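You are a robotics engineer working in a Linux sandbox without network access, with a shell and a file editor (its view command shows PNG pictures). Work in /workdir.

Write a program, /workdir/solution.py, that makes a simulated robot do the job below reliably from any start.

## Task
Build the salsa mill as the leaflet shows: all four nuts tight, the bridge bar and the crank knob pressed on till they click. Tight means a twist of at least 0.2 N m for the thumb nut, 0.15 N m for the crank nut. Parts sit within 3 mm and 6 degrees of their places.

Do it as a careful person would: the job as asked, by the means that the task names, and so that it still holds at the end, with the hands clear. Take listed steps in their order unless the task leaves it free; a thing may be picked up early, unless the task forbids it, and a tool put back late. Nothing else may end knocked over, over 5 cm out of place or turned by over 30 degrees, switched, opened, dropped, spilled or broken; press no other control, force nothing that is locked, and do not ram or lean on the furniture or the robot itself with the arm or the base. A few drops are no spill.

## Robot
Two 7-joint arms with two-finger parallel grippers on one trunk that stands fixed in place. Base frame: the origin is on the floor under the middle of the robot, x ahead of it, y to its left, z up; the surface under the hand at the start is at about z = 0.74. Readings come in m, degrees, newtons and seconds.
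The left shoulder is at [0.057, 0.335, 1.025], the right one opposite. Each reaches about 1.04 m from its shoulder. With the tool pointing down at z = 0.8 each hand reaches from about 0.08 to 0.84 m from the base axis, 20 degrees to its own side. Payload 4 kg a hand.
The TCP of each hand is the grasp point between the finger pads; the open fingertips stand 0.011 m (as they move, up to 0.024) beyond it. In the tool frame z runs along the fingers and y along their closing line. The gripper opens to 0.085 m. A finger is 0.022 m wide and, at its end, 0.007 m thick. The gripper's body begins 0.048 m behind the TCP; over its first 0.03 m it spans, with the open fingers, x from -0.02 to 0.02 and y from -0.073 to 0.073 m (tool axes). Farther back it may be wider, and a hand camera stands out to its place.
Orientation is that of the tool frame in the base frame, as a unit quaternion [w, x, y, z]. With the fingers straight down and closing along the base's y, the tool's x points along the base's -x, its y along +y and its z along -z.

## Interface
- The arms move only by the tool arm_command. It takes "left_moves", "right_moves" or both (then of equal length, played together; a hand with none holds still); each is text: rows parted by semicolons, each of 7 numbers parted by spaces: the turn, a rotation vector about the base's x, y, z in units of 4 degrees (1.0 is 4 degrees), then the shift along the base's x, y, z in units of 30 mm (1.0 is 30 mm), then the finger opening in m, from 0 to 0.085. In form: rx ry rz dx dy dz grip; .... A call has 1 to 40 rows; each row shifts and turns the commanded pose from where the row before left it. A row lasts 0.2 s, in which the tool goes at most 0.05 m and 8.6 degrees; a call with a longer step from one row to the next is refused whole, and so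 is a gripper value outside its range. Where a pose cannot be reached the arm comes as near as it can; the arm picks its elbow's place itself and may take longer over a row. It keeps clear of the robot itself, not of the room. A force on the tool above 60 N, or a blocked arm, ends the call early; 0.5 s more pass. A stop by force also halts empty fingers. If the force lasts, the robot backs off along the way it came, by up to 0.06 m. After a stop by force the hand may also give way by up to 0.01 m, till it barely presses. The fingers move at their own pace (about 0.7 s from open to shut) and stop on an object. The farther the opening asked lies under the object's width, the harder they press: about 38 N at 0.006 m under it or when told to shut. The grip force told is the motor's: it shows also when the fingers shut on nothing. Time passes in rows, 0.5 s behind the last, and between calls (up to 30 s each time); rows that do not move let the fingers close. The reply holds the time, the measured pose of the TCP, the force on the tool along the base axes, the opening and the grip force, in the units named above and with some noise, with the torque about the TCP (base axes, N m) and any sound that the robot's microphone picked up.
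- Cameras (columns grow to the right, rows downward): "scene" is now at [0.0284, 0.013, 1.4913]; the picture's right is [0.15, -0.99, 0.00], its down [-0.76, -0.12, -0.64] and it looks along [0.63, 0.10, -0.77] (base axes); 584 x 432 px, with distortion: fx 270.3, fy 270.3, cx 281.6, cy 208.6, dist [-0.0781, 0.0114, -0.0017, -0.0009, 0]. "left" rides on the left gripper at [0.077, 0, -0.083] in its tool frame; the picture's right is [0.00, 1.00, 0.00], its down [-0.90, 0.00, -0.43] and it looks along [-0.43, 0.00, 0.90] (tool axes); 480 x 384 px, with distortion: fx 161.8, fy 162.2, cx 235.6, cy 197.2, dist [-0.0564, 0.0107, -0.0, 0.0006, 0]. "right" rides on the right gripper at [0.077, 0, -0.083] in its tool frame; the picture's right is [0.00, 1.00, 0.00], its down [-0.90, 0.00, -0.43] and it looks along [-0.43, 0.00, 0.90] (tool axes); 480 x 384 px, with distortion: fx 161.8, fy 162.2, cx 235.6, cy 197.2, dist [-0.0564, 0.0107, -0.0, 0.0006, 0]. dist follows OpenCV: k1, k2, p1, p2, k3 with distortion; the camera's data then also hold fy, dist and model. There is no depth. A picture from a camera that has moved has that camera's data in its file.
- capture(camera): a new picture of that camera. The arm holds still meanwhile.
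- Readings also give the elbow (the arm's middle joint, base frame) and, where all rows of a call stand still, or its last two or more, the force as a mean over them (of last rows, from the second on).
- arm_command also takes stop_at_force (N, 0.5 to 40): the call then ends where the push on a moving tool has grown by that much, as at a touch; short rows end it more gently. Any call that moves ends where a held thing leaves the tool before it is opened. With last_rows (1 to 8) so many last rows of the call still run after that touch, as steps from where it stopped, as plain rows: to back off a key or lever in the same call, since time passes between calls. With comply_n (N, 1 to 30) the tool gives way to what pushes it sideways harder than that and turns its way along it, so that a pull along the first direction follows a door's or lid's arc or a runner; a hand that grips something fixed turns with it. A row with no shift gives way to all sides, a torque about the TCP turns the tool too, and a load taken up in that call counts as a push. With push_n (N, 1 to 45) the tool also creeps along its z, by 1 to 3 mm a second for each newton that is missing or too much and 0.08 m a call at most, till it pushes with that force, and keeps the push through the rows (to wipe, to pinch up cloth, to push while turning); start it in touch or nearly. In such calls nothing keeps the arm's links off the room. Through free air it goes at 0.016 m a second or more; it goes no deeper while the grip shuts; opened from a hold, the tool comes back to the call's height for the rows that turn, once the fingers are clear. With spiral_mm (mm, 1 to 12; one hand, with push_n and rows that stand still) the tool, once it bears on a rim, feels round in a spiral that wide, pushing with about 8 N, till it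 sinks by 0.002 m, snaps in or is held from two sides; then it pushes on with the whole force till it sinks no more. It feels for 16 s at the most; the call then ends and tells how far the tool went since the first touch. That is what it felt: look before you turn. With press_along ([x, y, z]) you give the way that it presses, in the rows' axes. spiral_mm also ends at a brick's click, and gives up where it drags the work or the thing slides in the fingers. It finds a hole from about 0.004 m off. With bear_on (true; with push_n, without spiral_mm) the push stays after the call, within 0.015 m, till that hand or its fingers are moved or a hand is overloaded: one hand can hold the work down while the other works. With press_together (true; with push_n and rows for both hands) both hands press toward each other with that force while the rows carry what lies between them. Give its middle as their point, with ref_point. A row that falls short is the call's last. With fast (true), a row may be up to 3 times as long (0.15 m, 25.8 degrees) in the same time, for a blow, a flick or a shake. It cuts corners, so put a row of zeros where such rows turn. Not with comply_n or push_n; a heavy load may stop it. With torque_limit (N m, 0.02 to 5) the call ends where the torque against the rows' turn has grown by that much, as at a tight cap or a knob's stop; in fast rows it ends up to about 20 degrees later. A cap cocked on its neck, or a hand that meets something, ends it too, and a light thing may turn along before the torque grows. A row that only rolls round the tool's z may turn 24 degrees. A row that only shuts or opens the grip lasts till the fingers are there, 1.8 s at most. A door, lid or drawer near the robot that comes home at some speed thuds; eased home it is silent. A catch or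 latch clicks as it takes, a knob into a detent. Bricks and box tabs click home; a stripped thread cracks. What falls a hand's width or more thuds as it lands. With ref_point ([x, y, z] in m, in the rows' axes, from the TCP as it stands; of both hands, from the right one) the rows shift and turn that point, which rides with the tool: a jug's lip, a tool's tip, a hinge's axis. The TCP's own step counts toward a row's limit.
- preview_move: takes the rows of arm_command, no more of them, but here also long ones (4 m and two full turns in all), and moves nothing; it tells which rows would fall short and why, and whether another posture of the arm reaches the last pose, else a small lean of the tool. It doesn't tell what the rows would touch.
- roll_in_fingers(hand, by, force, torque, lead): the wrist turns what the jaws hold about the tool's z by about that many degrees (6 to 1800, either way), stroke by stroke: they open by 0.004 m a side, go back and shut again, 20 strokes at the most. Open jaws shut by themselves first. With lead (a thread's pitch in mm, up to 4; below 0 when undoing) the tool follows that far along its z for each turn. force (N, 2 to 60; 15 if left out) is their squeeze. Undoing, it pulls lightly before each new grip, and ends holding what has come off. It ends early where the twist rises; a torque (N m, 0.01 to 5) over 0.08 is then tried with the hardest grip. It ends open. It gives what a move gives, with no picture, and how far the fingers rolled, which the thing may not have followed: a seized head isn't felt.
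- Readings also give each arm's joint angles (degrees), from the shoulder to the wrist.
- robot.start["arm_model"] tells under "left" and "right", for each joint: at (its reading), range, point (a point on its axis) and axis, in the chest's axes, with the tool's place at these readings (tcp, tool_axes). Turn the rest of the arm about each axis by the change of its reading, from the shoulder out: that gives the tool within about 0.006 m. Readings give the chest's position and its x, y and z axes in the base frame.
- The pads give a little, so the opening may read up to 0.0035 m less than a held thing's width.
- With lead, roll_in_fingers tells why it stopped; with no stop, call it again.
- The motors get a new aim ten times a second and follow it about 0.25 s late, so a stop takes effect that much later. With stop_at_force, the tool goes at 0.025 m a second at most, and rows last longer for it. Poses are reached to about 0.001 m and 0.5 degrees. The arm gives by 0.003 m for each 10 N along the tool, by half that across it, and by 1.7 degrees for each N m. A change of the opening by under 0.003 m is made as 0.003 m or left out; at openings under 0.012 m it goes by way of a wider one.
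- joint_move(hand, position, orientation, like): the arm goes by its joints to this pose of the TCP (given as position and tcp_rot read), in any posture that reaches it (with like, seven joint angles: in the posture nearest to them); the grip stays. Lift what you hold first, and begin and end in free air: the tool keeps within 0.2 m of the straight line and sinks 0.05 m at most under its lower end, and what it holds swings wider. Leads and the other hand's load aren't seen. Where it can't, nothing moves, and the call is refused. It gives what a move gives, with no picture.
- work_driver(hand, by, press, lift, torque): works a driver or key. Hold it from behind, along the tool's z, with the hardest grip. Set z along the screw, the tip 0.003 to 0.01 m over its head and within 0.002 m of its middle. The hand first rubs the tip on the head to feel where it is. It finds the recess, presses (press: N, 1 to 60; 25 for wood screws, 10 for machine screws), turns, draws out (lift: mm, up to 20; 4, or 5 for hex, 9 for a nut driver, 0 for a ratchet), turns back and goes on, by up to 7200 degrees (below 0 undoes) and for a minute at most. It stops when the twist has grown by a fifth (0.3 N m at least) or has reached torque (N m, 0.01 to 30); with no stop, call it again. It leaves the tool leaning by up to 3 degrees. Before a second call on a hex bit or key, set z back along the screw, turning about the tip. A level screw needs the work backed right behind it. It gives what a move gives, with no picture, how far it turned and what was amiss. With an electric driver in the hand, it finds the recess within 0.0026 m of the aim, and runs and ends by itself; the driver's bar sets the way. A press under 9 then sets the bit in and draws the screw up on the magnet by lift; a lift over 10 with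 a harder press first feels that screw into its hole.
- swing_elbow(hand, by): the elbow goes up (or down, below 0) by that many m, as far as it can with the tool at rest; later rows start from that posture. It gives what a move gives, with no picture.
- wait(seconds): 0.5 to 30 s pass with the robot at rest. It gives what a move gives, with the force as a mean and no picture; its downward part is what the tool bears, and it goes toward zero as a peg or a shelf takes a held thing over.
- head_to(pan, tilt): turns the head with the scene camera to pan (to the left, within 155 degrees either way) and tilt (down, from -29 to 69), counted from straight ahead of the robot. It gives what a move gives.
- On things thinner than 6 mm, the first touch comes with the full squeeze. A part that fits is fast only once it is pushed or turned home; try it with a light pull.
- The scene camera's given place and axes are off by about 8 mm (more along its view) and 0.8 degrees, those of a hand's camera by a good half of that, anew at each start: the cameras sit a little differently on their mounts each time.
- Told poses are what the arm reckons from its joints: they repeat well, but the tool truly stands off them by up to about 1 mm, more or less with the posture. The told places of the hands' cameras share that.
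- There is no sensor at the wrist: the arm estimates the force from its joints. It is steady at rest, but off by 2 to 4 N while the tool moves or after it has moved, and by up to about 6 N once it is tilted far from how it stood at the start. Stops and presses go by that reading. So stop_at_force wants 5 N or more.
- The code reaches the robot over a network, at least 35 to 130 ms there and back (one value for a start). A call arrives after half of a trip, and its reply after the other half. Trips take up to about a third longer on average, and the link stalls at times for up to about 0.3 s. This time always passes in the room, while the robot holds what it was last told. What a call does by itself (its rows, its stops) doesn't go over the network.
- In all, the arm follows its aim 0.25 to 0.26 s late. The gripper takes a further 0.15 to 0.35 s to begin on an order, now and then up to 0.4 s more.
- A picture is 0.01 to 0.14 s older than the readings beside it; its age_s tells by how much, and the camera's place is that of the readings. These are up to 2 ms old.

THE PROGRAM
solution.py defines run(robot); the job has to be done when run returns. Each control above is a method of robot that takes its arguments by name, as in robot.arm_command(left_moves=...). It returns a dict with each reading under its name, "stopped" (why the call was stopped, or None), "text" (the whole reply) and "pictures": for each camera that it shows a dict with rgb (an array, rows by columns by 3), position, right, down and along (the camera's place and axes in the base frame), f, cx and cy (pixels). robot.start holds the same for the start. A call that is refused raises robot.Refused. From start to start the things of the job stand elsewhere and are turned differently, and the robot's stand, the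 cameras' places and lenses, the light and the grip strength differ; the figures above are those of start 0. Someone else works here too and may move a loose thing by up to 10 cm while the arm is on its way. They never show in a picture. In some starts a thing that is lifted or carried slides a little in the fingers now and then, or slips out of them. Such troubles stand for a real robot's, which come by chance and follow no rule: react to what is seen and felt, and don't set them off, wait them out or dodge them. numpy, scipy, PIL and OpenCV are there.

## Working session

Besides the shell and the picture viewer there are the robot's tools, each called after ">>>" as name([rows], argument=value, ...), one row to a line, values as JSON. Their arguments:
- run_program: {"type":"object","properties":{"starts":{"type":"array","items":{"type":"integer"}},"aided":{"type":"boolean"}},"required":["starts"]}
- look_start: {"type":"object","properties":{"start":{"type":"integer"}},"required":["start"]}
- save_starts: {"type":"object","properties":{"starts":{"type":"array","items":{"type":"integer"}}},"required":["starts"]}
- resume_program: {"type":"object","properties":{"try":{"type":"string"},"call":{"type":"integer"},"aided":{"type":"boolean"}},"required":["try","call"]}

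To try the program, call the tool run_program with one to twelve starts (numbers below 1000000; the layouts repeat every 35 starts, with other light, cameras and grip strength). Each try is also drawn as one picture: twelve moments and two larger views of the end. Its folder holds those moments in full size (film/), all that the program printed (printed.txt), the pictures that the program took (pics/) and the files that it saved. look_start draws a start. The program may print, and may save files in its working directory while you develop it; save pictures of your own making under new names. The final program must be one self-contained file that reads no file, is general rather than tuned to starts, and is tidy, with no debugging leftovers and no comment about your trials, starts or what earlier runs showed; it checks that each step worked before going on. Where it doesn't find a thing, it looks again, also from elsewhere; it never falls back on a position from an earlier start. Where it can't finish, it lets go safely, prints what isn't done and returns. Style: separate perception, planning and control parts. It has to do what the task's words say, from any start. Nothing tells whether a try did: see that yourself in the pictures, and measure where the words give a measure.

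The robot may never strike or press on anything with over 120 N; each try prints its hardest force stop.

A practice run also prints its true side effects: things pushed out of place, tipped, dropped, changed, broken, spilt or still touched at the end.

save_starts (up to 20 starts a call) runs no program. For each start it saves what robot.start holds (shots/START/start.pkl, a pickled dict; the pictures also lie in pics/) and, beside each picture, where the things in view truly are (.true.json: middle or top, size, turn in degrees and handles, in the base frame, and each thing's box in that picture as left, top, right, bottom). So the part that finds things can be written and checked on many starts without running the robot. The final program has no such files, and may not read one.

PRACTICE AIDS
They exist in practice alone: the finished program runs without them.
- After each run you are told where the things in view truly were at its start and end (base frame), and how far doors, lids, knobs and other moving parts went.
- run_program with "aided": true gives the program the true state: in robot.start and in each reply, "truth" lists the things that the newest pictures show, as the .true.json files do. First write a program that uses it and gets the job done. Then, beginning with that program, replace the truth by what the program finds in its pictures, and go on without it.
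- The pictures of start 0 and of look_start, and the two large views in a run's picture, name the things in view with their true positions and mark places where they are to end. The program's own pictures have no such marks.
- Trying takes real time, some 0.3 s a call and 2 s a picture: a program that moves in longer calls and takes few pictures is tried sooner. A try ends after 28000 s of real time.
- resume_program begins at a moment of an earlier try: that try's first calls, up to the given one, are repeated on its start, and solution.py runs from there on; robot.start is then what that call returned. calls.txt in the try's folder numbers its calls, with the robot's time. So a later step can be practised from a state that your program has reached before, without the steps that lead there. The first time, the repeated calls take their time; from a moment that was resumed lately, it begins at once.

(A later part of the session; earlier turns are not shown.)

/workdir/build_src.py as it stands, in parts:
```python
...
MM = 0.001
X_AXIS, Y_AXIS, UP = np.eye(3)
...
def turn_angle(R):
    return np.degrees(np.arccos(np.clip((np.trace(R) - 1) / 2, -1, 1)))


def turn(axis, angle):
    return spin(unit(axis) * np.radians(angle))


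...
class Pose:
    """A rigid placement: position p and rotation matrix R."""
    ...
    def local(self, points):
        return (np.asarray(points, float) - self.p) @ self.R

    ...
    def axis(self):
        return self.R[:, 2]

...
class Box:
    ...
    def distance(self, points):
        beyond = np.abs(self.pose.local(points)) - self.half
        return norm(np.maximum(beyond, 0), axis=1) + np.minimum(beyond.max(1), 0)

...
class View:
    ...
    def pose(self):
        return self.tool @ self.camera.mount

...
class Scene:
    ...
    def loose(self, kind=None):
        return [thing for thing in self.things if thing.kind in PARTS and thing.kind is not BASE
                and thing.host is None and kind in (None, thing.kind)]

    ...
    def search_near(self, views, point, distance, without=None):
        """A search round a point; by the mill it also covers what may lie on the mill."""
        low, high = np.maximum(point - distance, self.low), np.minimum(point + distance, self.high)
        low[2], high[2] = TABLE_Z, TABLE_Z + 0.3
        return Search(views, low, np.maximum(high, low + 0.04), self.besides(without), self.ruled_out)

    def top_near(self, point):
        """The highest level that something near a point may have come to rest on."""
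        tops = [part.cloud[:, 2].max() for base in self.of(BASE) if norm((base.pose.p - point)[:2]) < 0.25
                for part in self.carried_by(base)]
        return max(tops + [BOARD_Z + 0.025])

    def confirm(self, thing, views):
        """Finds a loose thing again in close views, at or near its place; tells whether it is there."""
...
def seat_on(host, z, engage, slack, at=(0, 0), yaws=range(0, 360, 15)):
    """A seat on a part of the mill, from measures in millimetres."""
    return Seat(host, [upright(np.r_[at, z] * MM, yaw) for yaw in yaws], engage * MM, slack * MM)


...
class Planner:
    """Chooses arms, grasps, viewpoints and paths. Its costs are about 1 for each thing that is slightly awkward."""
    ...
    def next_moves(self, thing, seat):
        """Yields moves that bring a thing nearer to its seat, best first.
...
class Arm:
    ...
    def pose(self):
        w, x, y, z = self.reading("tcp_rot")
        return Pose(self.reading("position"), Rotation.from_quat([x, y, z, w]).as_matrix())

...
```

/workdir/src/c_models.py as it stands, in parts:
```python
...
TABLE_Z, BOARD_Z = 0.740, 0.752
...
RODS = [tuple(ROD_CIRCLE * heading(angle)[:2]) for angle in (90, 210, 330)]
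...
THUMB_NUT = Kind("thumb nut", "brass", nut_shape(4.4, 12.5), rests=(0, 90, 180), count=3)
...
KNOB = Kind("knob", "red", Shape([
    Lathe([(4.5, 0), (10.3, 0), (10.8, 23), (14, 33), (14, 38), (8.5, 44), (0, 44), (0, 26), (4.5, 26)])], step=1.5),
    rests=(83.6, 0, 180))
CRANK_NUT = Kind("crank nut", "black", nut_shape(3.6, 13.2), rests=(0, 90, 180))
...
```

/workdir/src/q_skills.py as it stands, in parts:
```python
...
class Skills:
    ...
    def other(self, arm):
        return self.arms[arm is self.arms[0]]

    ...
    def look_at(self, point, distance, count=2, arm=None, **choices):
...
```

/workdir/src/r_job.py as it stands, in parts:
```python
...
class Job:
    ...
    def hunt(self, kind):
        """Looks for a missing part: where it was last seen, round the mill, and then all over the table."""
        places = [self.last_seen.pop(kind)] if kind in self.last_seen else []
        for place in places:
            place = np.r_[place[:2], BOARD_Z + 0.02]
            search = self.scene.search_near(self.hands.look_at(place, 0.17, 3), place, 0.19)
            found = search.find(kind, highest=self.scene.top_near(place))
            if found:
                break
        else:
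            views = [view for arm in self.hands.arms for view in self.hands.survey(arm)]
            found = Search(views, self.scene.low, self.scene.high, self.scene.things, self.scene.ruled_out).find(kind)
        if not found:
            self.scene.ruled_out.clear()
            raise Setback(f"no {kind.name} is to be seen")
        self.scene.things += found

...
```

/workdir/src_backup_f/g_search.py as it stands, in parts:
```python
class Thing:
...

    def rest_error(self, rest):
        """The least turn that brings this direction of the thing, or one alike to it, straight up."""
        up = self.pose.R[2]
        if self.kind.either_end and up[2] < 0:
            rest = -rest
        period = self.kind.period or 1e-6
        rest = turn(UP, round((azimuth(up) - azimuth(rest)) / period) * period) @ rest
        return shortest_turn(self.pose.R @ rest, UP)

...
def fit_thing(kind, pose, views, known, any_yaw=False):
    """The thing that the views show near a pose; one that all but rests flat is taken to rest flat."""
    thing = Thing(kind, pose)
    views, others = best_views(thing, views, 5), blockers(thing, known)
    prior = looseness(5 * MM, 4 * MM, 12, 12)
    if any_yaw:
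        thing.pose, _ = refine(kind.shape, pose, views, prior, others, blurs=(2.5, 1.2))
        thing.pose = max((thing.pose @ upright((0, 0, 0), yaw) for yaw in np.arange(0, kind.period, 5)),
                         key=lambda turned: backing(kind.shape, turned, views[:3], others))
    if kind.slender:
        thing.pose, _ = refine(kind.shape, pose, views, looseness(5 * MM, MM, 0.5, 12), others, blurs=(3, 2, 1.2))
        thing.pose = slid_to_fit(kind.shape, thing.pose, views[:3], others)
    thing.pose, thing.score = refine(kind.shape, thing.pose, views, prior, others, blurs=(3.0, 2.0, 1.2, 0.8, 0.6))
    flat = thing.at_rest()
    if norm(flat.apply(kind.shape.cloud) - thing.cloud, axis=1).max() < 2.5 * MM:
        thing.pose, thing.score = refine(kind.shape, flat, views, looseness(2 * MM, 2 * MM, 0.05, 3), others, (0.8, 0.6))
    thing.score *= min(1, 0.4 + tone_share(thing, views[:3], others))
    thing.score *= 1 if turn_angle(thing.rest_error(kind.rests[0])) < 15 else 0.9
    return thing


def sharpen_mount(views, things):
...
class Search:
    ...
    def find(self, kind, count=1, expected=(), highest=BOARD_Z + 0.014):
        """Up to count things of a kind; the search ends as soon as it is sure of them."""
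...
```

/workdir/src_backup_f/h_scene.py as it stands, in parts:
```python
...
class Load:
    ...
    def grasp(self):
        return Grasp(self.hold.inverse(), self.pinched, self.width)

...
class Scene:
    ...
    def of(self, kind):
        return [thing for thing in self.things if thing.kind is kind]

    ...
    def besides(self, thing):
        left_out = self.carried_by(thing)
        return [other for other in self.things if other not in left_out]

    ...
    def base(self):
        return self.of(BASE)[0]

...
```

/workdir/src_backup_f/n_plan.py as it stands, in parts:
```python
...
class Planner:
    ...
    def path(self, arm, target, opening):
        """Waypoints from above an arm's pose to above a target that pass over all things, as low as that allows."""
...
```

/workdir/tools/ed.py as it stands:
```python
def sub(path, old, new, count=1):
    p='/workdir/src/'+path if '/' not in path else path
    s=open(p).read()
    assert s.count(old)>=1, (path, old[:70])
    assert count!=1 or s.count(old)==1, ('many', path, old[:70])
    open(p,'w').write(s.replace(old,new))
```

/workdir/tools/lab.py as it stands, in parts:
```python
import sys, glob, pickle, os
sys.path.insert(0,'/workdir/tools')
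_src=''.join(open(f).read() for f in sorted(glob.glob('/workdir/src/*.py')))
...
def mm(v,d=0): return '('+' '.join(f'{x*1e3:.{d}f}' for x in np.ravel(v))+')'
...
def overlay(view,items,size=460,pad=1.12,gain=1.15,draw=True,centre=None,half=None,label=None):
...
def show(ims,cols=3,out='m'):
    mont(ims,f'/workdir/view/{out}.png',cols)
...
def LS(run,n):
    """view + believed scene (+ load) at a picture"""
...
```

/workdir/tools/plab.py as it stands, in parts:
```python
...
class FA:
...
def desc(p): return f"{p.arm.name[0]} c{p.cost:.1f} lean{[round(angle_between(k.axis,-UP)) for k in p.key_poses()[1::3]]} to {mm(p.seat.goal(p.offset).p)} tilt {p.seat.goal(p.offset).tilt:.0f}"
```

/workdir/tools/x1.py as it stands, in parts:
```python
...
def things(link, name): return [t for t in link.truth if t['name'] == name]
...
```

```bash
cd /workdir; python3 - <<'E'
import sys; sys.path.insert(0,'tools')
from ed import sub
sub('g_search.py','''    def rest_error(self, rest):''','''    def depth_among(self, things):
        """How deep this thing would be sunk into the table, or into a board among some things."""
        cloud, boards = self.cloud, [other for other in things if other.kind.tone == "wood"]
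        return max([TABLE_Z - cloud[:, 2].min(),
                    *(-board.kind.shape.bodies[0].distance(board.pose.local(cloud)).min() for board in boards)])

    def rest_error(self, rest):''')
sub('g_search.py','''    thing.score *= 1 if turn_angle(thing.rest_error(kind.rests[0])) < 15 else 0.9
''','''    thing.score *= 1 if turn_angle(thing.rest_error(kind.rests[0])) < 15 else 0.9
    if kind.is_small:  # a nut on its head looks much like an upright one whose collar is sunk into the ground
        thing.score *= np.interp(thing.depth_among(known), (2.5 * MM, 6 * MM), (1, 0.65))
''')
E
cat > /tmp/t1.py <<'E'
import sys; sys.path.insert(0,'/workdir/tools')
from lab import *
import time
run='026_start52'
V=[LS(run,n)[0] for n in (474,477,480)]; S=LS(run,480)[1]
place=np.array([0.545,0.25,BOARD_Z+0.02])
t=time.time()
f=S.search_near(V,place,0.19).find(THUMB_NUT,highest=S.top_near(place)); print([(x.score,mm(x.middle),x.pose.tilt) for x in f],time.time()-t)
V=[LS(run,n)[0] for n in (484,487)]; S=LS(run,487)[1]
th=S.loose(THUMB_NUT)[0]; print(mm(th.middle),th.pose.tilt)
print(S.confirm(th,V),mm(th.middle),th.pose.tilt)
show([overlay(v,[(THUMB_NUT.shape,th.pose)],size=400,pad=2) for v in V],2)
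E
OMP_NUM_THREADS=1 python3 /tmp/t1.py; cat tools/plab.py; cat src/n_plan.py
```

```text
find thumb nut 7 [(np.float64(0.73), '(541 255 755)', 0), (np.float64(0.73), '(541 255 755)', 0)] 1
[(np.float64(0.7296305884366846), '(541 255 755)', np.float64(0.0018379242428486393))] 0.9555344581604004
(541 255 755) 0.0017893498966862196
find thumb nut 43 [(np.float64(0.58), '(541 255 761)', 180), (np.float64(0.58), '(541 255 761)', 180)] 1
True (541 255 761) 179.99584552154238
import sys; sys.path.insert(0,'/workdir/tools')
from lab import *
_st=pickle.load(open(sorted(glob.glob('/workdir/shots/*/start.pkl'))[0],'rb'))
class FA:
    def __init__(s,name):
        s.name,s.side,s.load,s.roll,s.opening=name,1 if name=='left' else -1,None,0,0.085
        s.reach=Reach(_st['arm_model'][name],Pose(_st['chest position'],np.array(_st['chest axes']).T))
    body=Arm.body
def PL(run,n):
    v,S,L=LS(run,n); P=Planner(S,[FA('left'),FA('right')]); return S,P
def topmap(S,extra=(),size=900):
    R=Room(S.things); h=np.clip((R.tops-0.735)/0.1,0,1)**0.5
    im=cv2.applyColorMap((h*255).astype(np.uint8),cv2.COLORMAP_VIRIDIS)
    im=cv2.resize(im,None,fx=3,fy=3,interpolation=cv2.INTER_NEAREST)
    px=lambda p:(int((p[1]+1)/0.005*3),int(p[0]/0.005*3))
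    cv2.rectangle(im,px(S.low),px(S.high),(255,255,255),1)
    for p,r in extra: cv2.circle(im,px(p),int(r/0.005*3),(0,0,255),1)
    return np.ascontiguousarray(im[100:640,130:1130][::-1,::-1])
def desc(p): return f"{p.arm.name[0]} c{p.cost:.1f} lean{[round(angle_between(k.axis,-UP)) for k in p.key_poses()[1::3]]} to {mm(p.seat.goal(p.offset).p)} tilt {p.seat.goal(p.offset).tilt:.0f}"


# ======================================================================================
# Planning: what to do with which hand
# ======================================================================================

FULL_OPENING = 0.085
PICK_LIFT = 0.04
HOVER = 0.022
SQUEEZES = (0.0, 2.5 * MM)  # how far the hand may be planned to push past things


class Seat:
    """Where a thing is to be set down: at one of these offsets from a host, or from the origin if there is none.

    It meets the host `engage` above the seat, and slides home by itself from `slack` above it.
    """

    def __init__(self, host, offsets, engage=0.0, slack=3 * MM):
        self.host, self.offsets, self.engage, self.slack = host, offsets, engage, slack

    def goal(self, offset):
        return self.host.pose @ offset if self.host else offset

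    def nearest_goal(self, thing):
        """Of the poses that count as seated, the one most like the thing's."""
        return min(map(self.goal, self.offsets), key=lambda goal: misplacement(thing, goal))

    def is_near(self, thing):
        return norm(thing.pose.p - self.nearest_goal(thing).p) < 0.01


def seat_on(host, z, engage, slack, at=(0, 0), yaws=range(0, 360, 15)):
    """A seat on a part of the mill, from measures in millimetres."""
    return Seat(host, [upright(np.r_[at, z] * MM, yaw) for yaw in yaws], engage * MM, slack * MM)


def misplacement(thing, goal):
    """How far a thing is from a goal; up to 1 it counts as being there."""
    def error(pose):
        angle = turn_between(pose, goal) if thing.kind.period else angle_between(pose.axis, goal.axis)
        offset = (pose.p - goal.p) / MM
        return max(norm(offset[:2]) / 3.5, abs(offset[2]) / 4.5, angle / (10 if thing.kind.shape.radius < 0.06 else 5))
    return min(map(error, alike_poses(thing)))


class Transfer:
    """A plan to grasp a thing, which stands at `start`, with an arm and to set it down at an offset of a seat."""

    def __init__(self, arm, thing, start, grasp, seat, offset):
        self.arm, self.thing, self.start, self.grasp, self.seat, self.offset = arm, thing, start, grasp, seat, offset
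        self.opening = self.cost = None

    def resembles(self, other):
        mine, theirs = self.start @ self.grasp.tool, other.start @ other.grasp.tool
        return self.arm is other.arm and norm(mine.p - theirs.p) < 0.012 and turn_between(mine, theirs) < 25

    def key_poses(self):
        pick, place = self.start @ self.grasp.tool, self.seat.goal(self.offset) @ self.grasp.tool
        return [backed_off(pick), pick, pick.raised(PICK_LIFT), place.raised(self.seat.engage + HOVER), place,
                backed_off(place)]


def pose_key(pose):
    return np.round(np.r_[pose.p * 2000, pose.R[:, 1:].ravel() * 100]).astype(int).tobytes()


class Planner:
    """Chooses arms, grasps, viewpoints and paths. Its costs are about 1 for each thing that is slightly awkward."""

    def __init__(self, scene, arms):
        self.scene, self.arms = scene, arms
        self.keep_clear, self.failed, self.put_aside = [], [], []

    def room(self, without=None):
        return Room([thing for thing in self.scene.things if thing is not without])

    def strain(self, arm, tool):
        """The arm's strain, with its wrist kept over the table and on its own side."""
        wrist = tool.p - arm.reach.hand * tool.axis
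        crossing = -arm.side * wrist[1]
        if not self.scene.low[1] - 0.08 < wrist[1] < self.scene.high[1] + 0.08 or crossing > 0.22 or wrist[0] < 0.17:
            return np.inf
        return arm.reach.strain(tool) + (max(crossing, 0) / 0.15) ** 2 + (max(0.27 - wrist[0], 0) / 0.07) ** 2

    def effort(self, arm, tool, rise):
        """The cost of working at a pose, if nothing were in the way."""
        lean = angle_between(tool.axis, -UP)
        if lean > 70:
            return np.inf
        poses = tool, tool.raised(rise), backed_off(tool)
        return sum(self.strain(arm, pose) for pose in poses) / 2 + (lean / 50) ** 2

    @staticmethod
    def crowding(room, tool, width, opening, own, squeeze=0.0):
        """The cost of how near the hand comes to things: open along its axis, shut straight up and down."""
        others = room.around(tool.p)
        both = np.vstack([others, own])
        tests = [(tool, opening, both), (tool, width, others),
                 *[(backed_off(tool, back), opening, both) for back in (0.013, 0.026, 0.04)],
                 *[(tool.raised(rise), width, others) for rise in (0.02, 0.045, 0.08, 0.12)],
                 *[(backed_off(tool).raised(rise), opening, both) for rise in (0.03, 0.07)]]
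        gap = np.inf
        for test in tests:
            gap = min(gap, room.gap(*test))
            if gap < -squeeze:
                return np.inf
        return (max(3 * MM - gap, 0) / (1.7 * MM)) ** 2 + (max(7 * MM - gap, 0) / (6 * MM)) ** 2

    def transfers(self, thing, seat, squeeze=0.0, room=None, held=None):
        """Yields ways to bring a thing to a seat, best first. A thing in hand is given with its (arm, grasp)."""
        room, efforts, crowdings = room or self.room(thing), {}, {}
        rise, cloud = seat.engage + HOVER, thing.kind.shape.cloud
        if held:
            picks = [(0.0, held[0], thing.pose, held[1])]
        else:
            picks = [(grasp.cost + self.effort(arm, start @ grasp.tool, PICK_LIFT), arm, start, grasp)
                     for start in alike_poses(thing) for grasp in grasps(thing.kind)
                     if start.R[2] @ grasp.tool.axis < -0.34 for arm in self.arms]
        queue, order = [], itertools.count()

        def add_goals(cost, arm, start, grasp, opening):
            roll = arm.reach.posture(start @ grasp.tool)[4]
            for offset in seat.offsets:
                tool = seat.goal(offset) @ grasp.tool
                key = arm, pose_key(tool)
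                if key not in efforts:
                    efforts[key] = self.effort(arm, tool, rise), arm.reach.posture(tool)[4]
                plan = Transfer(arm, thing, start, grasp, seat, offset)
                plan.opening = opening
                push(cost + efforts[key][0] + abs(efforts[key][1] - roll) / 250, check_goal, plan)

        def check_pick(cost, arm, start, grasp):
            cost += 2 * sum(map(Transfer(arm, thing, start, grasp, seat, None).resembles, self.failed))
            for penalty, gap in ((0, 7 * MM), (0.5, 4.5 * MM), (1.0, 3 * MM)):
                opening = max(grasp.width + 2 * gap, 0.013)
                crowding = self.crowding(room, start @ grasp.tool, grasp.width, opening, start.apply(cloud), squeeze)
                if crowding < 1 or gap == 3 * MM or np.isfinite(crowding) and penalty:
                    return push(cost + penalty + crowding, add_goals, arm, start, grasp, opening)

        def check_goal(cost, plan):
            goal = seat.goal(plan.offset)
            key = pose_key(goal @ plan.grasp.tool)
            if key not in crowdings:
                crowdings[key] = self.crowding(room, goal @ plan.grasp.tool, plan.grasp.width,
                                               release_opening(plan.grasp.width), goal.apply(cloud), squeeze)
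            push(cost + crowdings[key], None, plan)

        def push(cost, step, *arguments):
            if cost < 14:
                heapq.heappush(queue, (cost, next(order), step, arguments))

        for cost, *pick in picks:
            push(cost, *((add_goals, *pick, None) if held else (check_pick, *pick)))
        while queue:
            cost, _, step, arguments = heapq.heappop(queue)
            if step:
                step(cost, *arguments)
            else:
                arguments[0].cost = cost
                yield arguments[0]

    def spare_seat(self, thing, up, toward=None):
        """A seat on free ground near a thing, or on its way to a point, where it rests with this direction up."""
        room, radius = self.room(thing), thing.kind.shape.radius
        resting = top_view(thing.kind, tuple(up))[0]
        outline = resting.apply(thing.kind.shape.cloud)
        x, y = np.moveaxis(room.places, 2, 0)
        margin = np.min([x - self.scene.low[0], y - self.scene.low[1], self.scene.high[1] - y], axis=0)
        free = np.min([room.free_radius(), margin - 0.015,
                       *[norm(room.places - point[:2], axis=2) - 0.125 for point in self.keep_clear]], axis=0)
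        fits = {yaw: room.fits(upright((0, 0, 0), yaw).apply(outline), free > 0.006) for yaw in range(0, 360, 30)}
        cost = (norm(room.places - (thing.middle if toward is None else (thing.middle + toward) / 2)[:2], axis=2)
                + 2 * np.maximum(np.abs(x - 0.52) - 0.08, 0) + 5 * np.maximum(radius + 0.035 - free, 0)
                + np.where(np.any(list(fits.values()), axis=0), 0, np.inf) + 20 * np.maximum(x - 0.72, 0))
        offsets = []
        for _ in range(3):
            cell = np.unravel_index(np.argmin(cost), cost.shape)
            offsets += [upright([*room.places[cell], room.floor[cell]], yaw) @ resting for yaw in fits if fits[yaw][cell]]
            cost[norm(room.places - room.places[cell], axis=2) < 0.1] = np.inf
        return Seat(None, offsets)

    def spare_seats(self, thing, toward=None):
        """Seats to put a thing aside on: upright, or on its side if it is far from upright now."""
        sideways = [up for up in thing.kind.rests if abs(up[2]) < 0.2 and thing.pose.axis[2] < 0.5]
        return (self.spare_seat(thing, up, toward) for up in [UP] + sideways[:1])

    def ways_aside(self, thing):
        """Yields ways to put a thing on free ground; at last also those that brush past other things."""
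        for squeeze in SQUEEZES:
            for seat in self.spare_seats(thing):
                yield from itertools.islice(self.transfers(thing, seat, squeeze), 4)

    def seat_for_load(self, arm):
        """A seat on free ground for what an arm holds; a little above the ground if the fingers reach below it."""
        thing = arm.load.thing
        grounds = [*self.spare_seats(thing), self.spare_seat(thing, thing.pose.R[2])]
        seats = [Seat(None, [offset.raised(gap * MM) for offset in ground.offsets])
                 for gap, ground in itertools.product((0, 4, 8, 16), grounds)]
        return next((seat for seat in seats if any(self.transfers(thing, seat, held=(arm, arm.load.grasp)))), seats[-1])

    def regrasps(self, thing, seat, squeeze):
        """Moves to free ground from where a thing is easier to bring to its seat; they bear the cost of both."""
        room, plans = self.room(thing), []
        for spare in self.spare_seats(thing, seat.goal(seat.offsets[0]).p):
            goals = []
            for plan in itertools.islice(self.transfers(thing, spare, squeeze, room), 200):
                goal = spare.goal(plan.offset)
                if len(goals) < 5 and all(norm(goal.p - other.p) > 0.05 or angle_between(goal.axis, other.axis) > 50
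                                          for other in goals):
                    goals.append(goal)
                    onward = next(self.transfers(Thing(thing.kind, goal), seat, squeeze, room), None)
                    if onward or goal.tilt < thing.pose.tilt - 30:
                        plan.seat = Seat(None, [plan.offset])
                        plan.cost += 2.5 + 1.5 * self.put_aside.count(thing) + (onward.cost if onward else 8)
                        plans.append(plan)
        return plans

    def next_moves(self, thing, seat):
        """Yields moves that bring a thing nearer to its seat, best first.

        They go straight to the seat, or to a spare place to grasp it anew, or clear a neighbour out of the way.
        A small thing that leans on something may end up cocked in the fingers, so it is better set down flat first.
        """
        risky = thing.kind.is_small and thing.leans and thing not in self.put_aside
        for squeeze in SQUEEZES:
            direct = list(itertools.islice(self.transfers(thing, seat, squeeze), 6))
            for plan in direct:
                plan.cost += 12 * risky
            yield from (plan for plan in direct if plan.cost < 5)
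            yield from sorted([plan for plan in direct if plan.cost >= 5] + self.regrasps(thing, seat, squeeze),
                              key=lambda plan: plan.cost)
            for other in self.scene.loose():
                if other is not thing and other.near(thing, 0.04) and not squeeze:
                    room = Room([third for third in self.scene.things if third not in (thing, other)])
                    if any(next(self.transfers(thing, place, room=room), None)
                           for place in (seat, *self.spare_seats(thing))):
                        self.keep_clear.append(thing.middle)
                        yield from self.ways_aside(other)

    def upright_tools(self, point, opening, own, arms=None, yaws=None):
        """(cost, arm, tool) for the fingertips at a point with the tool upright, best first."""
        room = Room([thing for thing in self.scene.things if thing is not own])
        options = []
        for arm, yaw in itertools.product(arms or self.arms, yaws or range(0, 360, 15)):
            tool = Pose(point + UP * tip_depth(opening), tool_rotation(yaw))
            cost = self.effort(arm, tool, 0.02) + abs(arm.reach.posture(tool)[4]) / 100
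            if np.isfinite(cost):
                cost += self.crowding(room, tool, opening, opening, np.zeros((0, 3)), 2 * MM)
            options.append((cost + norm((point - arm.reach.shoulder)[:2]) * 5, arm, tool))
        return sorted((option for option in options if np.isfinite(option[0])), key=lambda option: option[0])

    def nearest_arm(self, point):
        return min(self.arms, key=lambda arm: norm(point - arm.reach.shoulder))

    def viewpoints(self, arm, point, distance, count, yaws=range(0, 360, 20)):
        """Poses in free air from which an arm's camera sees a point from well apart."""
        room, body = self.room(arm.load and arm.load.thing), arm.body(FULL_OPENING)
        outward, options = (point - arm.reach.shoulder) * [1, 1, 0], []
        for yaw, lean in itertools.product(yaws, (0,) if arm.load else (0, 20, 38)):
            tool = backed_off(Pose(point, tool_rotation(yaw, lean_toward(outward, lean))), distance)
            lift = max(room.lift_needed(tool, body), 0)
            tool = tool.raised(lift)
            for pull in (0, 0.04, 0.08, 0.14):
                near = tool.shifted(-unit(outward) * pull)
                near = near.raised(max(room.lift_needed(near, body), 0))
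                cost = self.strain(arm, near) + lean / 40 + (near.p[2] - tool.p[2] + lift + pull) / 0.04
                if np.isfinite(cost):
                    options.append((cost, near, near.apply(NOMINAL_MOUNT.p) - point, arm.reach.posture(near)[4]))
                    break
        chosen, roll = [], arm.roll
        for _ in range(count if options else 0):
            best = min(options, key=lambda option: option[0] + abs(option[3] - roll) / 200 + sum(
                (max(48 - angle_between(option[2], other[2]), 0) / 14) ** 2 for other in chosen))
            chosen.append(best)
            roll = best[3]
        return [option[1] for option in chosen]

    def path(self, arm, target, opening):
        """Waypoints from above an arm's pose to above a target that pass over all things, as low as that allows."""
        room, body, start = self.room(arm.load and arm.load.thing), arm.body(opening), arm.pose
        straight = [start] + arm.reach.route(start, arm.roll, [target], 0.03, 7)
        inward = unit((arm.reach.shoulder - (start.p + target.p) / 2) * [1, 1, 0])
        options = []
        for pull in (0, 0.08, 0.16, -0.08):
            poses = [pose.shifted(inward * pull * np.sin(np.pi * i / (len(straight) - 1)))
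                     for i, pose in enumerate(straight)]
            lows = np.array([pose.p[2] + room.lift_needed(pose, body) for pose in poses])
            if not arm.load:
                far = norm((target.p - start.p)[:2]) > 0.12
                lows[1:-1] = np.max([lows, [pose.p[2] for pose in poses], [far * 0.87] * len(poses)], axis=0)[1:-1]
            lows = ndimage.maximum_filter1d(lows, 3)
            lows[[0, -1]] = np.maximum(lows[[0, -1]], [start.p[2], target.p[2]])
            heights = np.minimum(np.maximum.accumulate(lows), np.maximum.accumulate(lows[::-1])[::-1])
            poses = [pose.raised(height - pose.p[2]) for pose, height in zip(poses, heights)]
            beyond = sum(not arm.reach.shortest < arm.reach.posture(pose)[0] < arm.reach.longest for pose in poses)
            options.append((beyond + abs(pull) + 1.5 * heights.max(), pull, poses))
            if not beyond and not pull and heights.max() < max(start.p[2], target.p[2]) + 0.05:
                break
        return min(options)[2]

    def crank_holds(self, crank):
        """(cost, arm, tool) for fingers that straddle the pin of a crank at this pose from outside, best first."""
        options = []
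        for arm, swing, lean in itertools.product(self.arms, (0, -15, 15, -30, 30), (55, 65)):
            outward = heading(crank.yaw + swing)
            R = tool_rotation(azimuth(outward) + 180, lean_toward(-outward, lean))
            tool = backed_off(Pose(crank.apply(np.array([64, 0, 22]) * MM), R), 0.012)
            cost = (self.strain(arm, tool) + self.strain(arm, backed_off(tool, 0.05)) + abs(swing) / 25 + lean / 50
                    + abs(wrap(azimuth(outward) - 105 * arm.side)) / 40)
            options.append((cost, arm, tool))
        return sorted(options, key=lambda option: option[0])

    def ring_yaws(self, base):
        """The ring's yaws on the base that leave the crank where one hand can hold it, best first."""
        costs = {yaw: self.crank_holds(base.pose @ upright(UP * 0.181, yaw))[0][0] for yaw in (0, 120, 240)}
        return [yaw for yaw in sorted(costs, key=costs.get) if costs[yaw] <= min(costs.values()) + 0.7]

    def mill_site(self, base):
        """Where the base should stand for upright hands to reach all its nuts; None if they do so already."""
        def spare_reach(points, z):
            wrists = np.concatenate([points, np.full((*points.shape[:-1], 1), z)], axis=-1)
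            return np.array([arm.reach.longest - norm(wrists + UP * arm.reach.hand - arm.reach.shoulder, axis=-1)
                             for arm in self.arms])

        def shortfall(centres, angles):
            rods = centres[:, None] + ROD_CIRCLE * MM * np.array([heading(angle)[:2] for angle in angles])
            return 0.02 - np.minimum(spare_reach(rods, 0.925).max(0).min(1), spare_reach(centres, 0.985).min(0))

        here = base.pose.p[:2]
        if shortfall(here[None], base.pose.yaw + np.array([90, 210, 330]))[0] <= 0:
            return None
        sites = here + np.stack(np.meshgrid(np.arange(-0.28, 0, 0.01), np.arange(-0.1, 0.101, 0.01)), -1).reshape(-1, 2)
        sites = sites[sites[:, 0] > self.scene.low[0] + 0.1]
        cost = norm(sites - here, axis=1) + 6 * np.maximum(shortfall(sites, range(0, 360, 20)) + 0.015, 0)
        for board in self.room().boards:
            ways = [np.c_[here + (sites - here) * share, np.full(len(sites), BOARD_Z)] for share in (0.25, 0.5, 0.75, 1)]
            gaps = np.min([board.kind.shape.bodies[0].distance(board.pose.local(way)) for way in ways], axis=0)
            cost += 2 * np.maximum(0.125 - gaps, 0) + 6 * np.maximum(0.1 - gaps, 0)
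        return np.r_[sites[np.argmin(cost)], base.pose.p[2]] if len(sites) else None


def dragged(base, rod, shift):
    """The pose of the base after a straight shift by one of its rods, which swings round to lead the way."""
    lag = wrap(azimuth(shift) - azimuth(base.R @ rod))
    left = 2 * np.degrees(np.arctan(np.tan(np.radians(lag) / 2) * np.exp(-norm(shift) / (ROD_CIRCLE * MM))))
    return base.turned(turn(UP, lag - left)).shifted(shift)


def release_opening(width):
    return max(width + 9 * MM, 0.014)
```

```bash
cd /workdir; cat > /tmp/t1.py <<'E'
import sys; sys.path.insert(0,'/workdir/tools')
from plab import *
import time
run='026_start52'
V=[LS(run,n)[0] for n in (474,477,480)]; S=LS(run,480)[1]
place=np.array([0.545,0.25,BOARD_Z+0.02])
f=S.search_near(V,place,0.19).find(THUMB_NUT,highest=S.top_near(place)); print([(x.score,mm(x.middle),x.pose.tilt,x.depth_among(S.things)) for x in f])
for b in S.things:
    if b.kind.tone=='wood': print(b.kind.name,mm(b.pose.p),b.pose.yaw, mm(b.pose.local(f[0].middle)))
V=[LS(run,n)[0] for n in (484,487)]; S=LS(run,487)[1]
th=S.loose(THUMB_NUT)[0]; print(mm(th.middle),th.pose.tilt, th.depth_among(S.things))
print(S.confirm(th,V),mm(th.middle),th.pose.tilt)
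P=Planner(S,[FA('left'),FA('right')])
for rod in RODS[2:]:
    seat=seat_on(S.base,135.5,12.5,8,rod)
    for p in itertools.islice(P.next_moves(th,seat),4): print(desc(p))
show([overlay(v,[(THUMB_NUT.shape,th.pose)],size=400,pad=3) for v in V],2)
E
OMP_NUM_THREADS=1 python3 /tmp/t1.py
```

```text
find thumb nut 7 [(np.float64(0.73), '(541 255 755)', 0), (np.float64(0.73), '(541 255 755)', 0)] 1
[(np.float64(0.7296305884366846), '(541 255 755)', np.float64(0.0018379242428486393), np.float64(0.004717929092453195))]
ring's board (676 436 764) -95.48650040574961 (194 -117 -9)
bar's board (450 -130 764) -90.21791003049978 (-386 89 -9)
(541 255 755) 0.0017893498966862196 0.00473438825532581
find thumb nut 43 [(np.float64(0.58), '(541 255 761)', 180), (np.float64(0.58), '(541 255 761)', 180)] 1
True (541 255 761) 179.99584552154238
```

View /workdir/view/m.png

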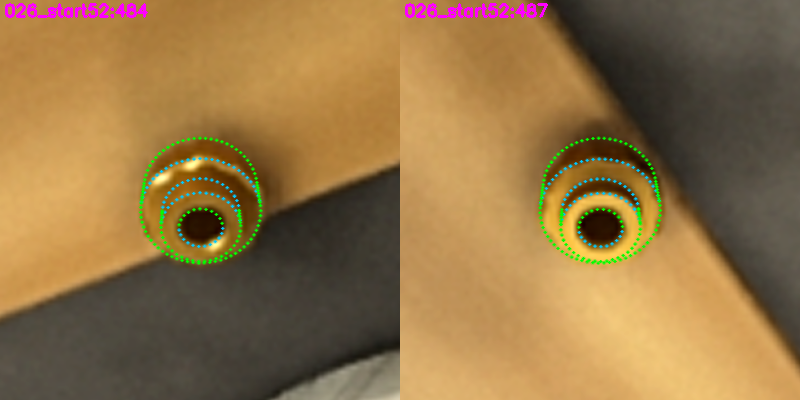

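```bash
cd /workdir; cat src/m_grasps.py src/l_room.py; grep -n "besides(\|search_near(" src/*.py | cut -c1-170
```

```text
# ======================================================================================
# Planning: grasps
# ======================================================================================

class Grasp:
    """A pose of the tool in a thing's frame, with the point that is pinched and the width there."""

    def __init__(self, tool, pinched, width, cost=0.0):
        self.tool, self.pinched, self.width, self.cost = tool, pinched, width, cost


def pinches(centre, closing, up, width, length, depths, leans, cost=0.0):
    """Grasps that close on a line of this length, which runs along `up` through the centre.

    The fingers come from above or leaning about the closing direction, and their tips pass the centre by a depth.
    """
    centre, width = np.array(centre, float) * MM, width * MM
    line = centre + np.linspace(-0.5, 0.5, 21)[:, None] * length * MM * up
    for side, lean, (rank, depth) in itertools.product((1, -1), leans, enumerate(depths)):
        along = turn(closing, lean) @ -up
        R = np.array([cross(side * closing, along), side * closing, along]).T
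        tips = Pose(centre + along * depth * MM, R)
        x, _, z = tips.local(line).T
        touching = ((np.abs(x) < 10.5 * MM) & (z < -MM) & (z > -0.036)).mean() * length
        if touching >= 4:
            yield Grasp(tips.shifted(-along * tip_depth(width)), centre, width,
                        cost + 0.5 * rank + max(1 - touching / min(length, 10), 0))


def round_pinches(centre, width, length, depths, most_lean=90, cost=0.0):
    leans = [lean for lean in range(-most_lean, most_lean + 1, 15) if lean > -180]
    for angle in range(0, 180, 15):
        yield from pinches(centre, heading(angle), UP, width, length, depths, leans, cost)


def wall_pinches(radius, z, slope, width, length, depths, leans):
    for angle in range(0, 360, 10):
        swung = turn(heading(angle + 90), slope)
        yield from pinches(radius * heading(angle) + z * UP, swung @ heading(angle), swung @ UP, width, length, depths,
                           leans)


def end_pinches(height):
    """Grasps on the two ends of a round thing that lies on its side."""
    for up in (X_AXIS, -X_AXIS):
        yield from pinches((0, 0, height / 2), UP, up, height, 12, (6, 2), (0, -25, 25), 1.0)


@functools.cache
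def grasps(kind):
    flat_leans = range(-45, 46, 15)
    families = {
        BASE: [round_pinches((*at, 50), 8, 30, (10,), 45) for at in RODS],
        BOWL: [wall_pinches(48.2, 46, 0, 4.8, 22, (9, 4), (0, -15, 15))],
        LEG: [round_pinches((0, 0, 84), 21.6, 32, (12, 5, 0))],
        RING: [wall_pinches(63, 4, 0, 16, 8, (10, 6, 2.5), (0, -15, 15, -30, 30))],
        THUMB_NUT: [round_pinches((0, 0, 11), 25, 10, (6, 3, 0), 180), end_pinches(16)],
        HOPPER: [wall_pinches(60.4, 42, 16.6, 5, 32, (13, 7), (0, -15, 15))],
        SIEVE: [round_pinches((0, 0, 15), 15.4, 18, (8, 4), 45)],
        ROTOR: [round_pinches((0, 0, 48), 12.4, 32, (12, 5, 0, -3))],
        SPRING: [round_pinches((0, 0, 12), 19.6, 20, (7, 3, 0)), end_pinches(22)],
        BAR: [pinches((x, 0, 4), Y_AXIS, UP, 26, 8, (9, 5, 2.5), flat_leans, abs(x) / 25) for x in (0, -22, 22)],
        CRANK: [*[pinches((x, 0, 4), Y_AXIS, UP, 22, 8, (6.5, 4, 2.5), flat_leans) for x in (14, 32)],
                round_pinches((64, 0, 22), 7.4, 16, (6, 2), cost=3)],
        KNOB: [round_pinches((0, 0, 35.5), 28, 5, (9, 5.5, 3), 180), end_pinches(44)],
        CRANK_NUT: [round_pinches((0, 0, 11), 26.4, 10, (6, 3, 0), 180), end_pinches(16)],
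    }
    return list(itertools.chain(*families[kind]))


def alike_poses(thing):
    """The poses under which a thing is grasped: round ones with their y level, reversible ones also reversed."""
    poses = [thing.pose]
    if thing.kind.either_end:
        poses.append(thing.pose.turned(turn(thing.pose.R[:, 0], 180), thing.middle))
    if not thing.kind.period:
        poses = [pose @ upright((0, 0, 0), azimuth(pose.R[2])) if 1 < pose.tilt < 179 else pose for pose in poses]
    return poses


def backed_off(tool, distance=0.04):
    return tool.shifted(-distance * tool.axis)


class HandModel:
    """The hand's boxes at one opening, laid out for quick tests."""

    def __init__(self, opening):
        boxes = hand_boxes(opening)
        self.axes = np.hstack([box.pose.R for box in boxes])
        self.offsets = np.concatenate([box.pose.p @ box.pose.R for box in boxes])
        self.halves = np.concatenate([box.half for box in boxes])
        self.skin = np.vstack([box.surface(4 * MM if box.half.min() < 4 * MM else 20 * MM) for box in boxes])

    def gap(self, points):
        """The least distance to points given in the tool's frame; below 0 if one is inside."""
        points = points[(np.abs(points[:, 0] - 0.02) < 0.09) & (np.abs(points[:, 1]) < 0.09) & (points[:, 2] < 0.035)]
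        beyond = (np.abs(points @ self.axes - self.offsets) - self.halves).reshape(len(points), len(self.halves) // 3, 3)
        return (norm(np.maximum(beyond, 0), axis=2) + np.minimum(beyond.max(2), 0)).min(initial=0.01)


@functools.cache
def hand_model(opening_mm):
    return HandModel(opening_mm * MM)


def hand_at(opening):
    return hand_model(round(opening / MM))


class Room:
    """All that stands in a hand's way, as points and as a map of heights."""

    CELL = 5 * MM
    LOW, SIZE = np.array([0.0, -1.0]), (260, 400)

    def __init__(self, things):
        self.boards, clouds = [thing for thing in things if thing.kind.tone == "wood"], [np.zeros((0, 3))]
        for thing in things:
            cloud = thing.cloud
            if thing.kind is LEAFLET:
                cloud = np.vstack([cloud + thing.pose.R[:, 1] * side for side in (-0.04, 0.04)])
            clouds.append(cloud[cloud[:, 2] > BOARD_Z + MM] if thing in self.boards else cloud)
        self.cloud = np.vstack(clouds)
        self.places = self.LOW + (np.stack(np.indices(self.SIZE), axis=-1) + 0.5) * self.CELL
        self.floor = np.full(self.SIZE, TABLE_Z)
        for board in self.boards:
            slab = board.kind.shape.bodies[0]
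            offsets = (self.places - board.pose.apply(slab.pose.p)[:2]) @ board.pose.R[:2, :2]
            self.floor[(np.abs(offsets) < slab.half[:2]).all(2)] = BOARD_Z
        self.tops = self.floor.copy()
        np.maximum.at(self.tops, self.cells(self.cloud), self.cloud[:, 2])
        self.safe_tops = ndimage.maximum_filter(self.tops, 7) + 0.018

    def cells(self, points):
        return tuple(np.clip((points[:, :2] - self.LOW) // self.CELL, 0, np.array(self.SIZE) - 1).astype(int).T)

    def lift_needed(self, tool, body):
        """How far the tool must rise for points that ride with it to pass well over everything."""
        points = tool.apply(body)
        return (self.safe_tops[self.cells(points)] - points[:, 2]).max()

    def gap(self, tool, opening, cloud):
        """The least distance between the hand and the table, the boards and a cloud of points."""
        hand = hand_at(opening)
        gaps = [hand.gap(tool.local(cloud))]
        skin = tool.apply(hand.skin)
        low = skin[skin[:, 2] < BOARD_Z + 0.008]
        if len(low):
            gaps.append(2 * (low[:, 2].min() - TABLE_Z - MM))
            gaps += [2 * (board.kind.shape.bodies[0].distance(board.pose.local(low)).min() - MM) for board in self.boards]
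        return min(gaps)

    def around(self, point):
        return self.cloud[norm(self.cloud - point, axis=1) < 0.36]

    def fits(self, points, free):
        """Per cell, whether the footprint of points given from that cell lies all on free cells."""
        steps = np.round(points[:, :2] / self.CELL).astype(np.int32)
        half = np.abs(steps).max()
        footprint = cv2.fillConvexPoly(np.zeros((2 * half + 1,) * 2, np.uint8), cv2.convexHull(half + steps[:, ::-1]), 1)
        return cv2.erode(free.astype(np.uint8), footprint) > 0

    def free_radius(self):
        """Per cell, how far it is to the nearest thing or board's edge."""
        level = ndimage.maximum_filter(self.tops, 3) == ndimage.minimum_filter(self.floor, 3)
        return ndimage.distance_transform_edt(level) * self.CELL
src/h_scene.py:60:    def besides(self, thing):
src/h_scene.py:112:    def search_near(self, views, point, distance, without=None):
src/h_scene.py:116:        return Search(views, low, np.maximum(high, low + 0.04), self.besides(without), self.ruled_out)
src/h_scene.py:126:        search = self.search_near(views, thing.middle, 0.11 + thing.kind.shape.radius, thing)
src/h_scene.py:140:                             blockers(thing, self.besides(thing)))
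src/h_scene.py:149:        shape, others = thing.kind.shape, blockers(thing, self.besides(thing))
src/h_scene.py:162:                       blockers(nut, self.besides(nut))) for rise in (0, 3, 6)]
src/h_scene.py:171:                fit = fit_thing(other.kind, other.pose, views, self.besides(other))
src/h_scene.py:196:        search, places = self.search_near(views, base.middle, 0.23, base), [base.pose]
src/h_scene.py:224:        others = blockers(crank, self.besides(crank))
src/q_skills.py:133:        arm.load.measure(arm.look(), self.scene.besides(thing))
src/q_skills.py:146:            if not load.measure(view, self.scene.besides(load.thing)) and seat.host:
src/q_skills.py:167:        load.measure(arm.look(), self.scene.besides(load.thing))
src/r_job.py:61:            search = self.scene.search_near(self.hands.look_at(place, 0.17, 3), place, 0.19)
```

```bash
cd /workdir; python3 - <<'E'
import sys; sys.path.insert(0,'tools')
from ed import sub
sub('h_scene.py','''    def search_near(self, views, point, distance, without=None):''','''    def search_near(self, views, point, distance, known):''')
sub('h_scene.py','''low + 0.04), self.besides(without), self.ruled_out)''','''low + 0.04), known, self.ruled_out)''')
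sub('h_scene.py','''0.11 + thing.kind.shape.radius, thing)''','''0.11 + thing.kind.shape.radius, self.besides(thing))''')
sub('h_scene.py','''        search, places = self.search_near(views, base.middle, 0.23, base), [base.pose]''','''        search, places = self.search_near(views, base.middle, 0.23, self.besides(base)), [base.pose]''')
sub('r_job.py','''        """Looks for a missing part: where it was last seen, round the mill, and then all over the table."""
        places = [self.last_seen.pop(kind)] if kind in self.last_seen else []
        for place in places:
            place = np.r_[place[:2], BOARD_Z + 0.02]
            search = self.scene.search_near(self.hands.look_at(place, 0.17, 3), place, 0.19)
            found = search.find(kind, highest=self.scene.top_near(place))
            if found:
                break
        else:
''','''        """Looks for a missing part: where it was last seen, be that on the mill, and then all over the table."""
        found = []
        if kind in self.last_seen:
            place = np.r_[self.last_seen.pop(kind)[:2], BOARD_Z + 0.02]
            known = self.scene.besides(self.scene.base) + [part for part in self.scene.of(kind) if part.host]
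            search = self.scene.search_near(self.hands.look_at(place, 0.17, 3), place, 0.19, known)
            found = search.find(kind, highest=self.scene.top_near(place))
        if not found:
''')
sub('n_plan.py','''        """Seats to put a thing aside on: upright, or on its side if it is far from upright now."""
        sideways = [up for up in thing.kind.rests if abs(up[2]) < 0.2 and thing.pose.axis[2] < 0.5]
''','''        """Seats to put a thing aside on: upright, or on its side if it is far from upright now.

        What stands on its head is too low for a hand to turn it that far; it is tipped till it falls onto its side.
        """
        sideways = [up for up in thing.kind.rests if abs(up[2]) < 0.2 and thing.pose.axis[2] < 0.5]
        if sideways and thing.pose.tilt > 150 and not thing.kind.either_end:
            sideways = [turn(Y_AXIS, 105) @ UP]
''')
E
cat > /tmp/t1.py <<'E'
import sys; sys.path.insert(0,'/workdir/tools')
from plab import *
import time
run='026_start52'
V=[LS(run,n)[0] for n in (474,477,480)]; S=LS(run,480)[1]
place=np.array([0.545,0.25,BOARD_Z+0.02]); kind=THUMB_NUT
known=S.besides(S.base)+[p for p in S.of(kind) if p.host]
f=S.search_near(V,place,0.19,known).find(THUMB_NUT,highest=S.top_near(place)); print([(x.score,mm(x.middle),x.pose.tilt,x.depth_among(S.things)) for x in f])
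V=[LS(run,n)[0] for n in (484,487)]; S=LS(run,487)[1]
th=S.loose(THUMB_NUT)[0]
print(S.confirm(th,V),mm(th.middle),th.pose.tilt)
P=Planner(S,[FA('left'),FA('right')])
seat=seat_on(S.base,135.5,12.5,8,RODS[2])
for kind,h in ((THUMB_NUT,16),(CRANK_NUT,16),(KNOB,44)):
  for at in ((0.541,0.255,0.752),(0.40,0.0,0.74),(0.70,0.12,0.74),(0.42,0.3,0.74)):
    th.kind=kind; th.pose=Pose(np.array(at)+UP*h*MM,turn(X_AXIS,180)); t=time.time()
    p=next(P.next_moves(th,seat),None); print(kind.name,at,p and desc(p),p and p.thing.kind.name, p and mm(p.grasp.tool.p,1),round(time.time()-t,1))
E
OMP_NUM_THREADS=1 python3 /tmp/t1.py
```

```text
find thumb nut 37 [(np.float64(0.61), '(541 256 760)', 180), (np.float64(0.61), '(541 256 760)', 180)] 1
[(np.float64(0.610839936311715), '(541 256 760)', np.float64(179.9978132685659), np.float64(2.2406583207949804e-05))]
find thumb nut 43 [(np.float64(0.58), '(541 255 761)', 180), (np.float64(0.58), '(541 255 761)', 180)] 1
True (541 255 761) 179.99584552154238
thumb nut (0.541, 0.255, 0.752) None None None 33.8
thumb nut (0.4, 0.0, 0.74) None None None 83.8
thumb nut (0.7, 0.12, 0.74) None None None 28.5
thumb nut (0.42, 0.3, 0.74) None None None 14.5
crank nut (0.541, 0.255, 0.752) None None None 32.8
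crank nut (0.4, 0.0, 0.74) None None None 79.4
crank nut (0.7, 0.12, 0.74) None None None 27.6
crank nut (0.42, 0.3, 0.74) None None None 14.3
knob (0.541, 0.255, 0.752) l c15.4 lean[15, 60] to (562 329 775) tilt 105 knob (5.4 -0.0 15.5) 40.0
knob (0.4, 0.0, 0.74) None None None 139.0
knob (0.7, 0.12, 0.74) None None None 46.3
knob (0.42, 0.3, 0.74) l c23.1 lean[15, 60] to (602 374 775) tilt 105 knob (4.7 -0.0 17.9) 25.8
```

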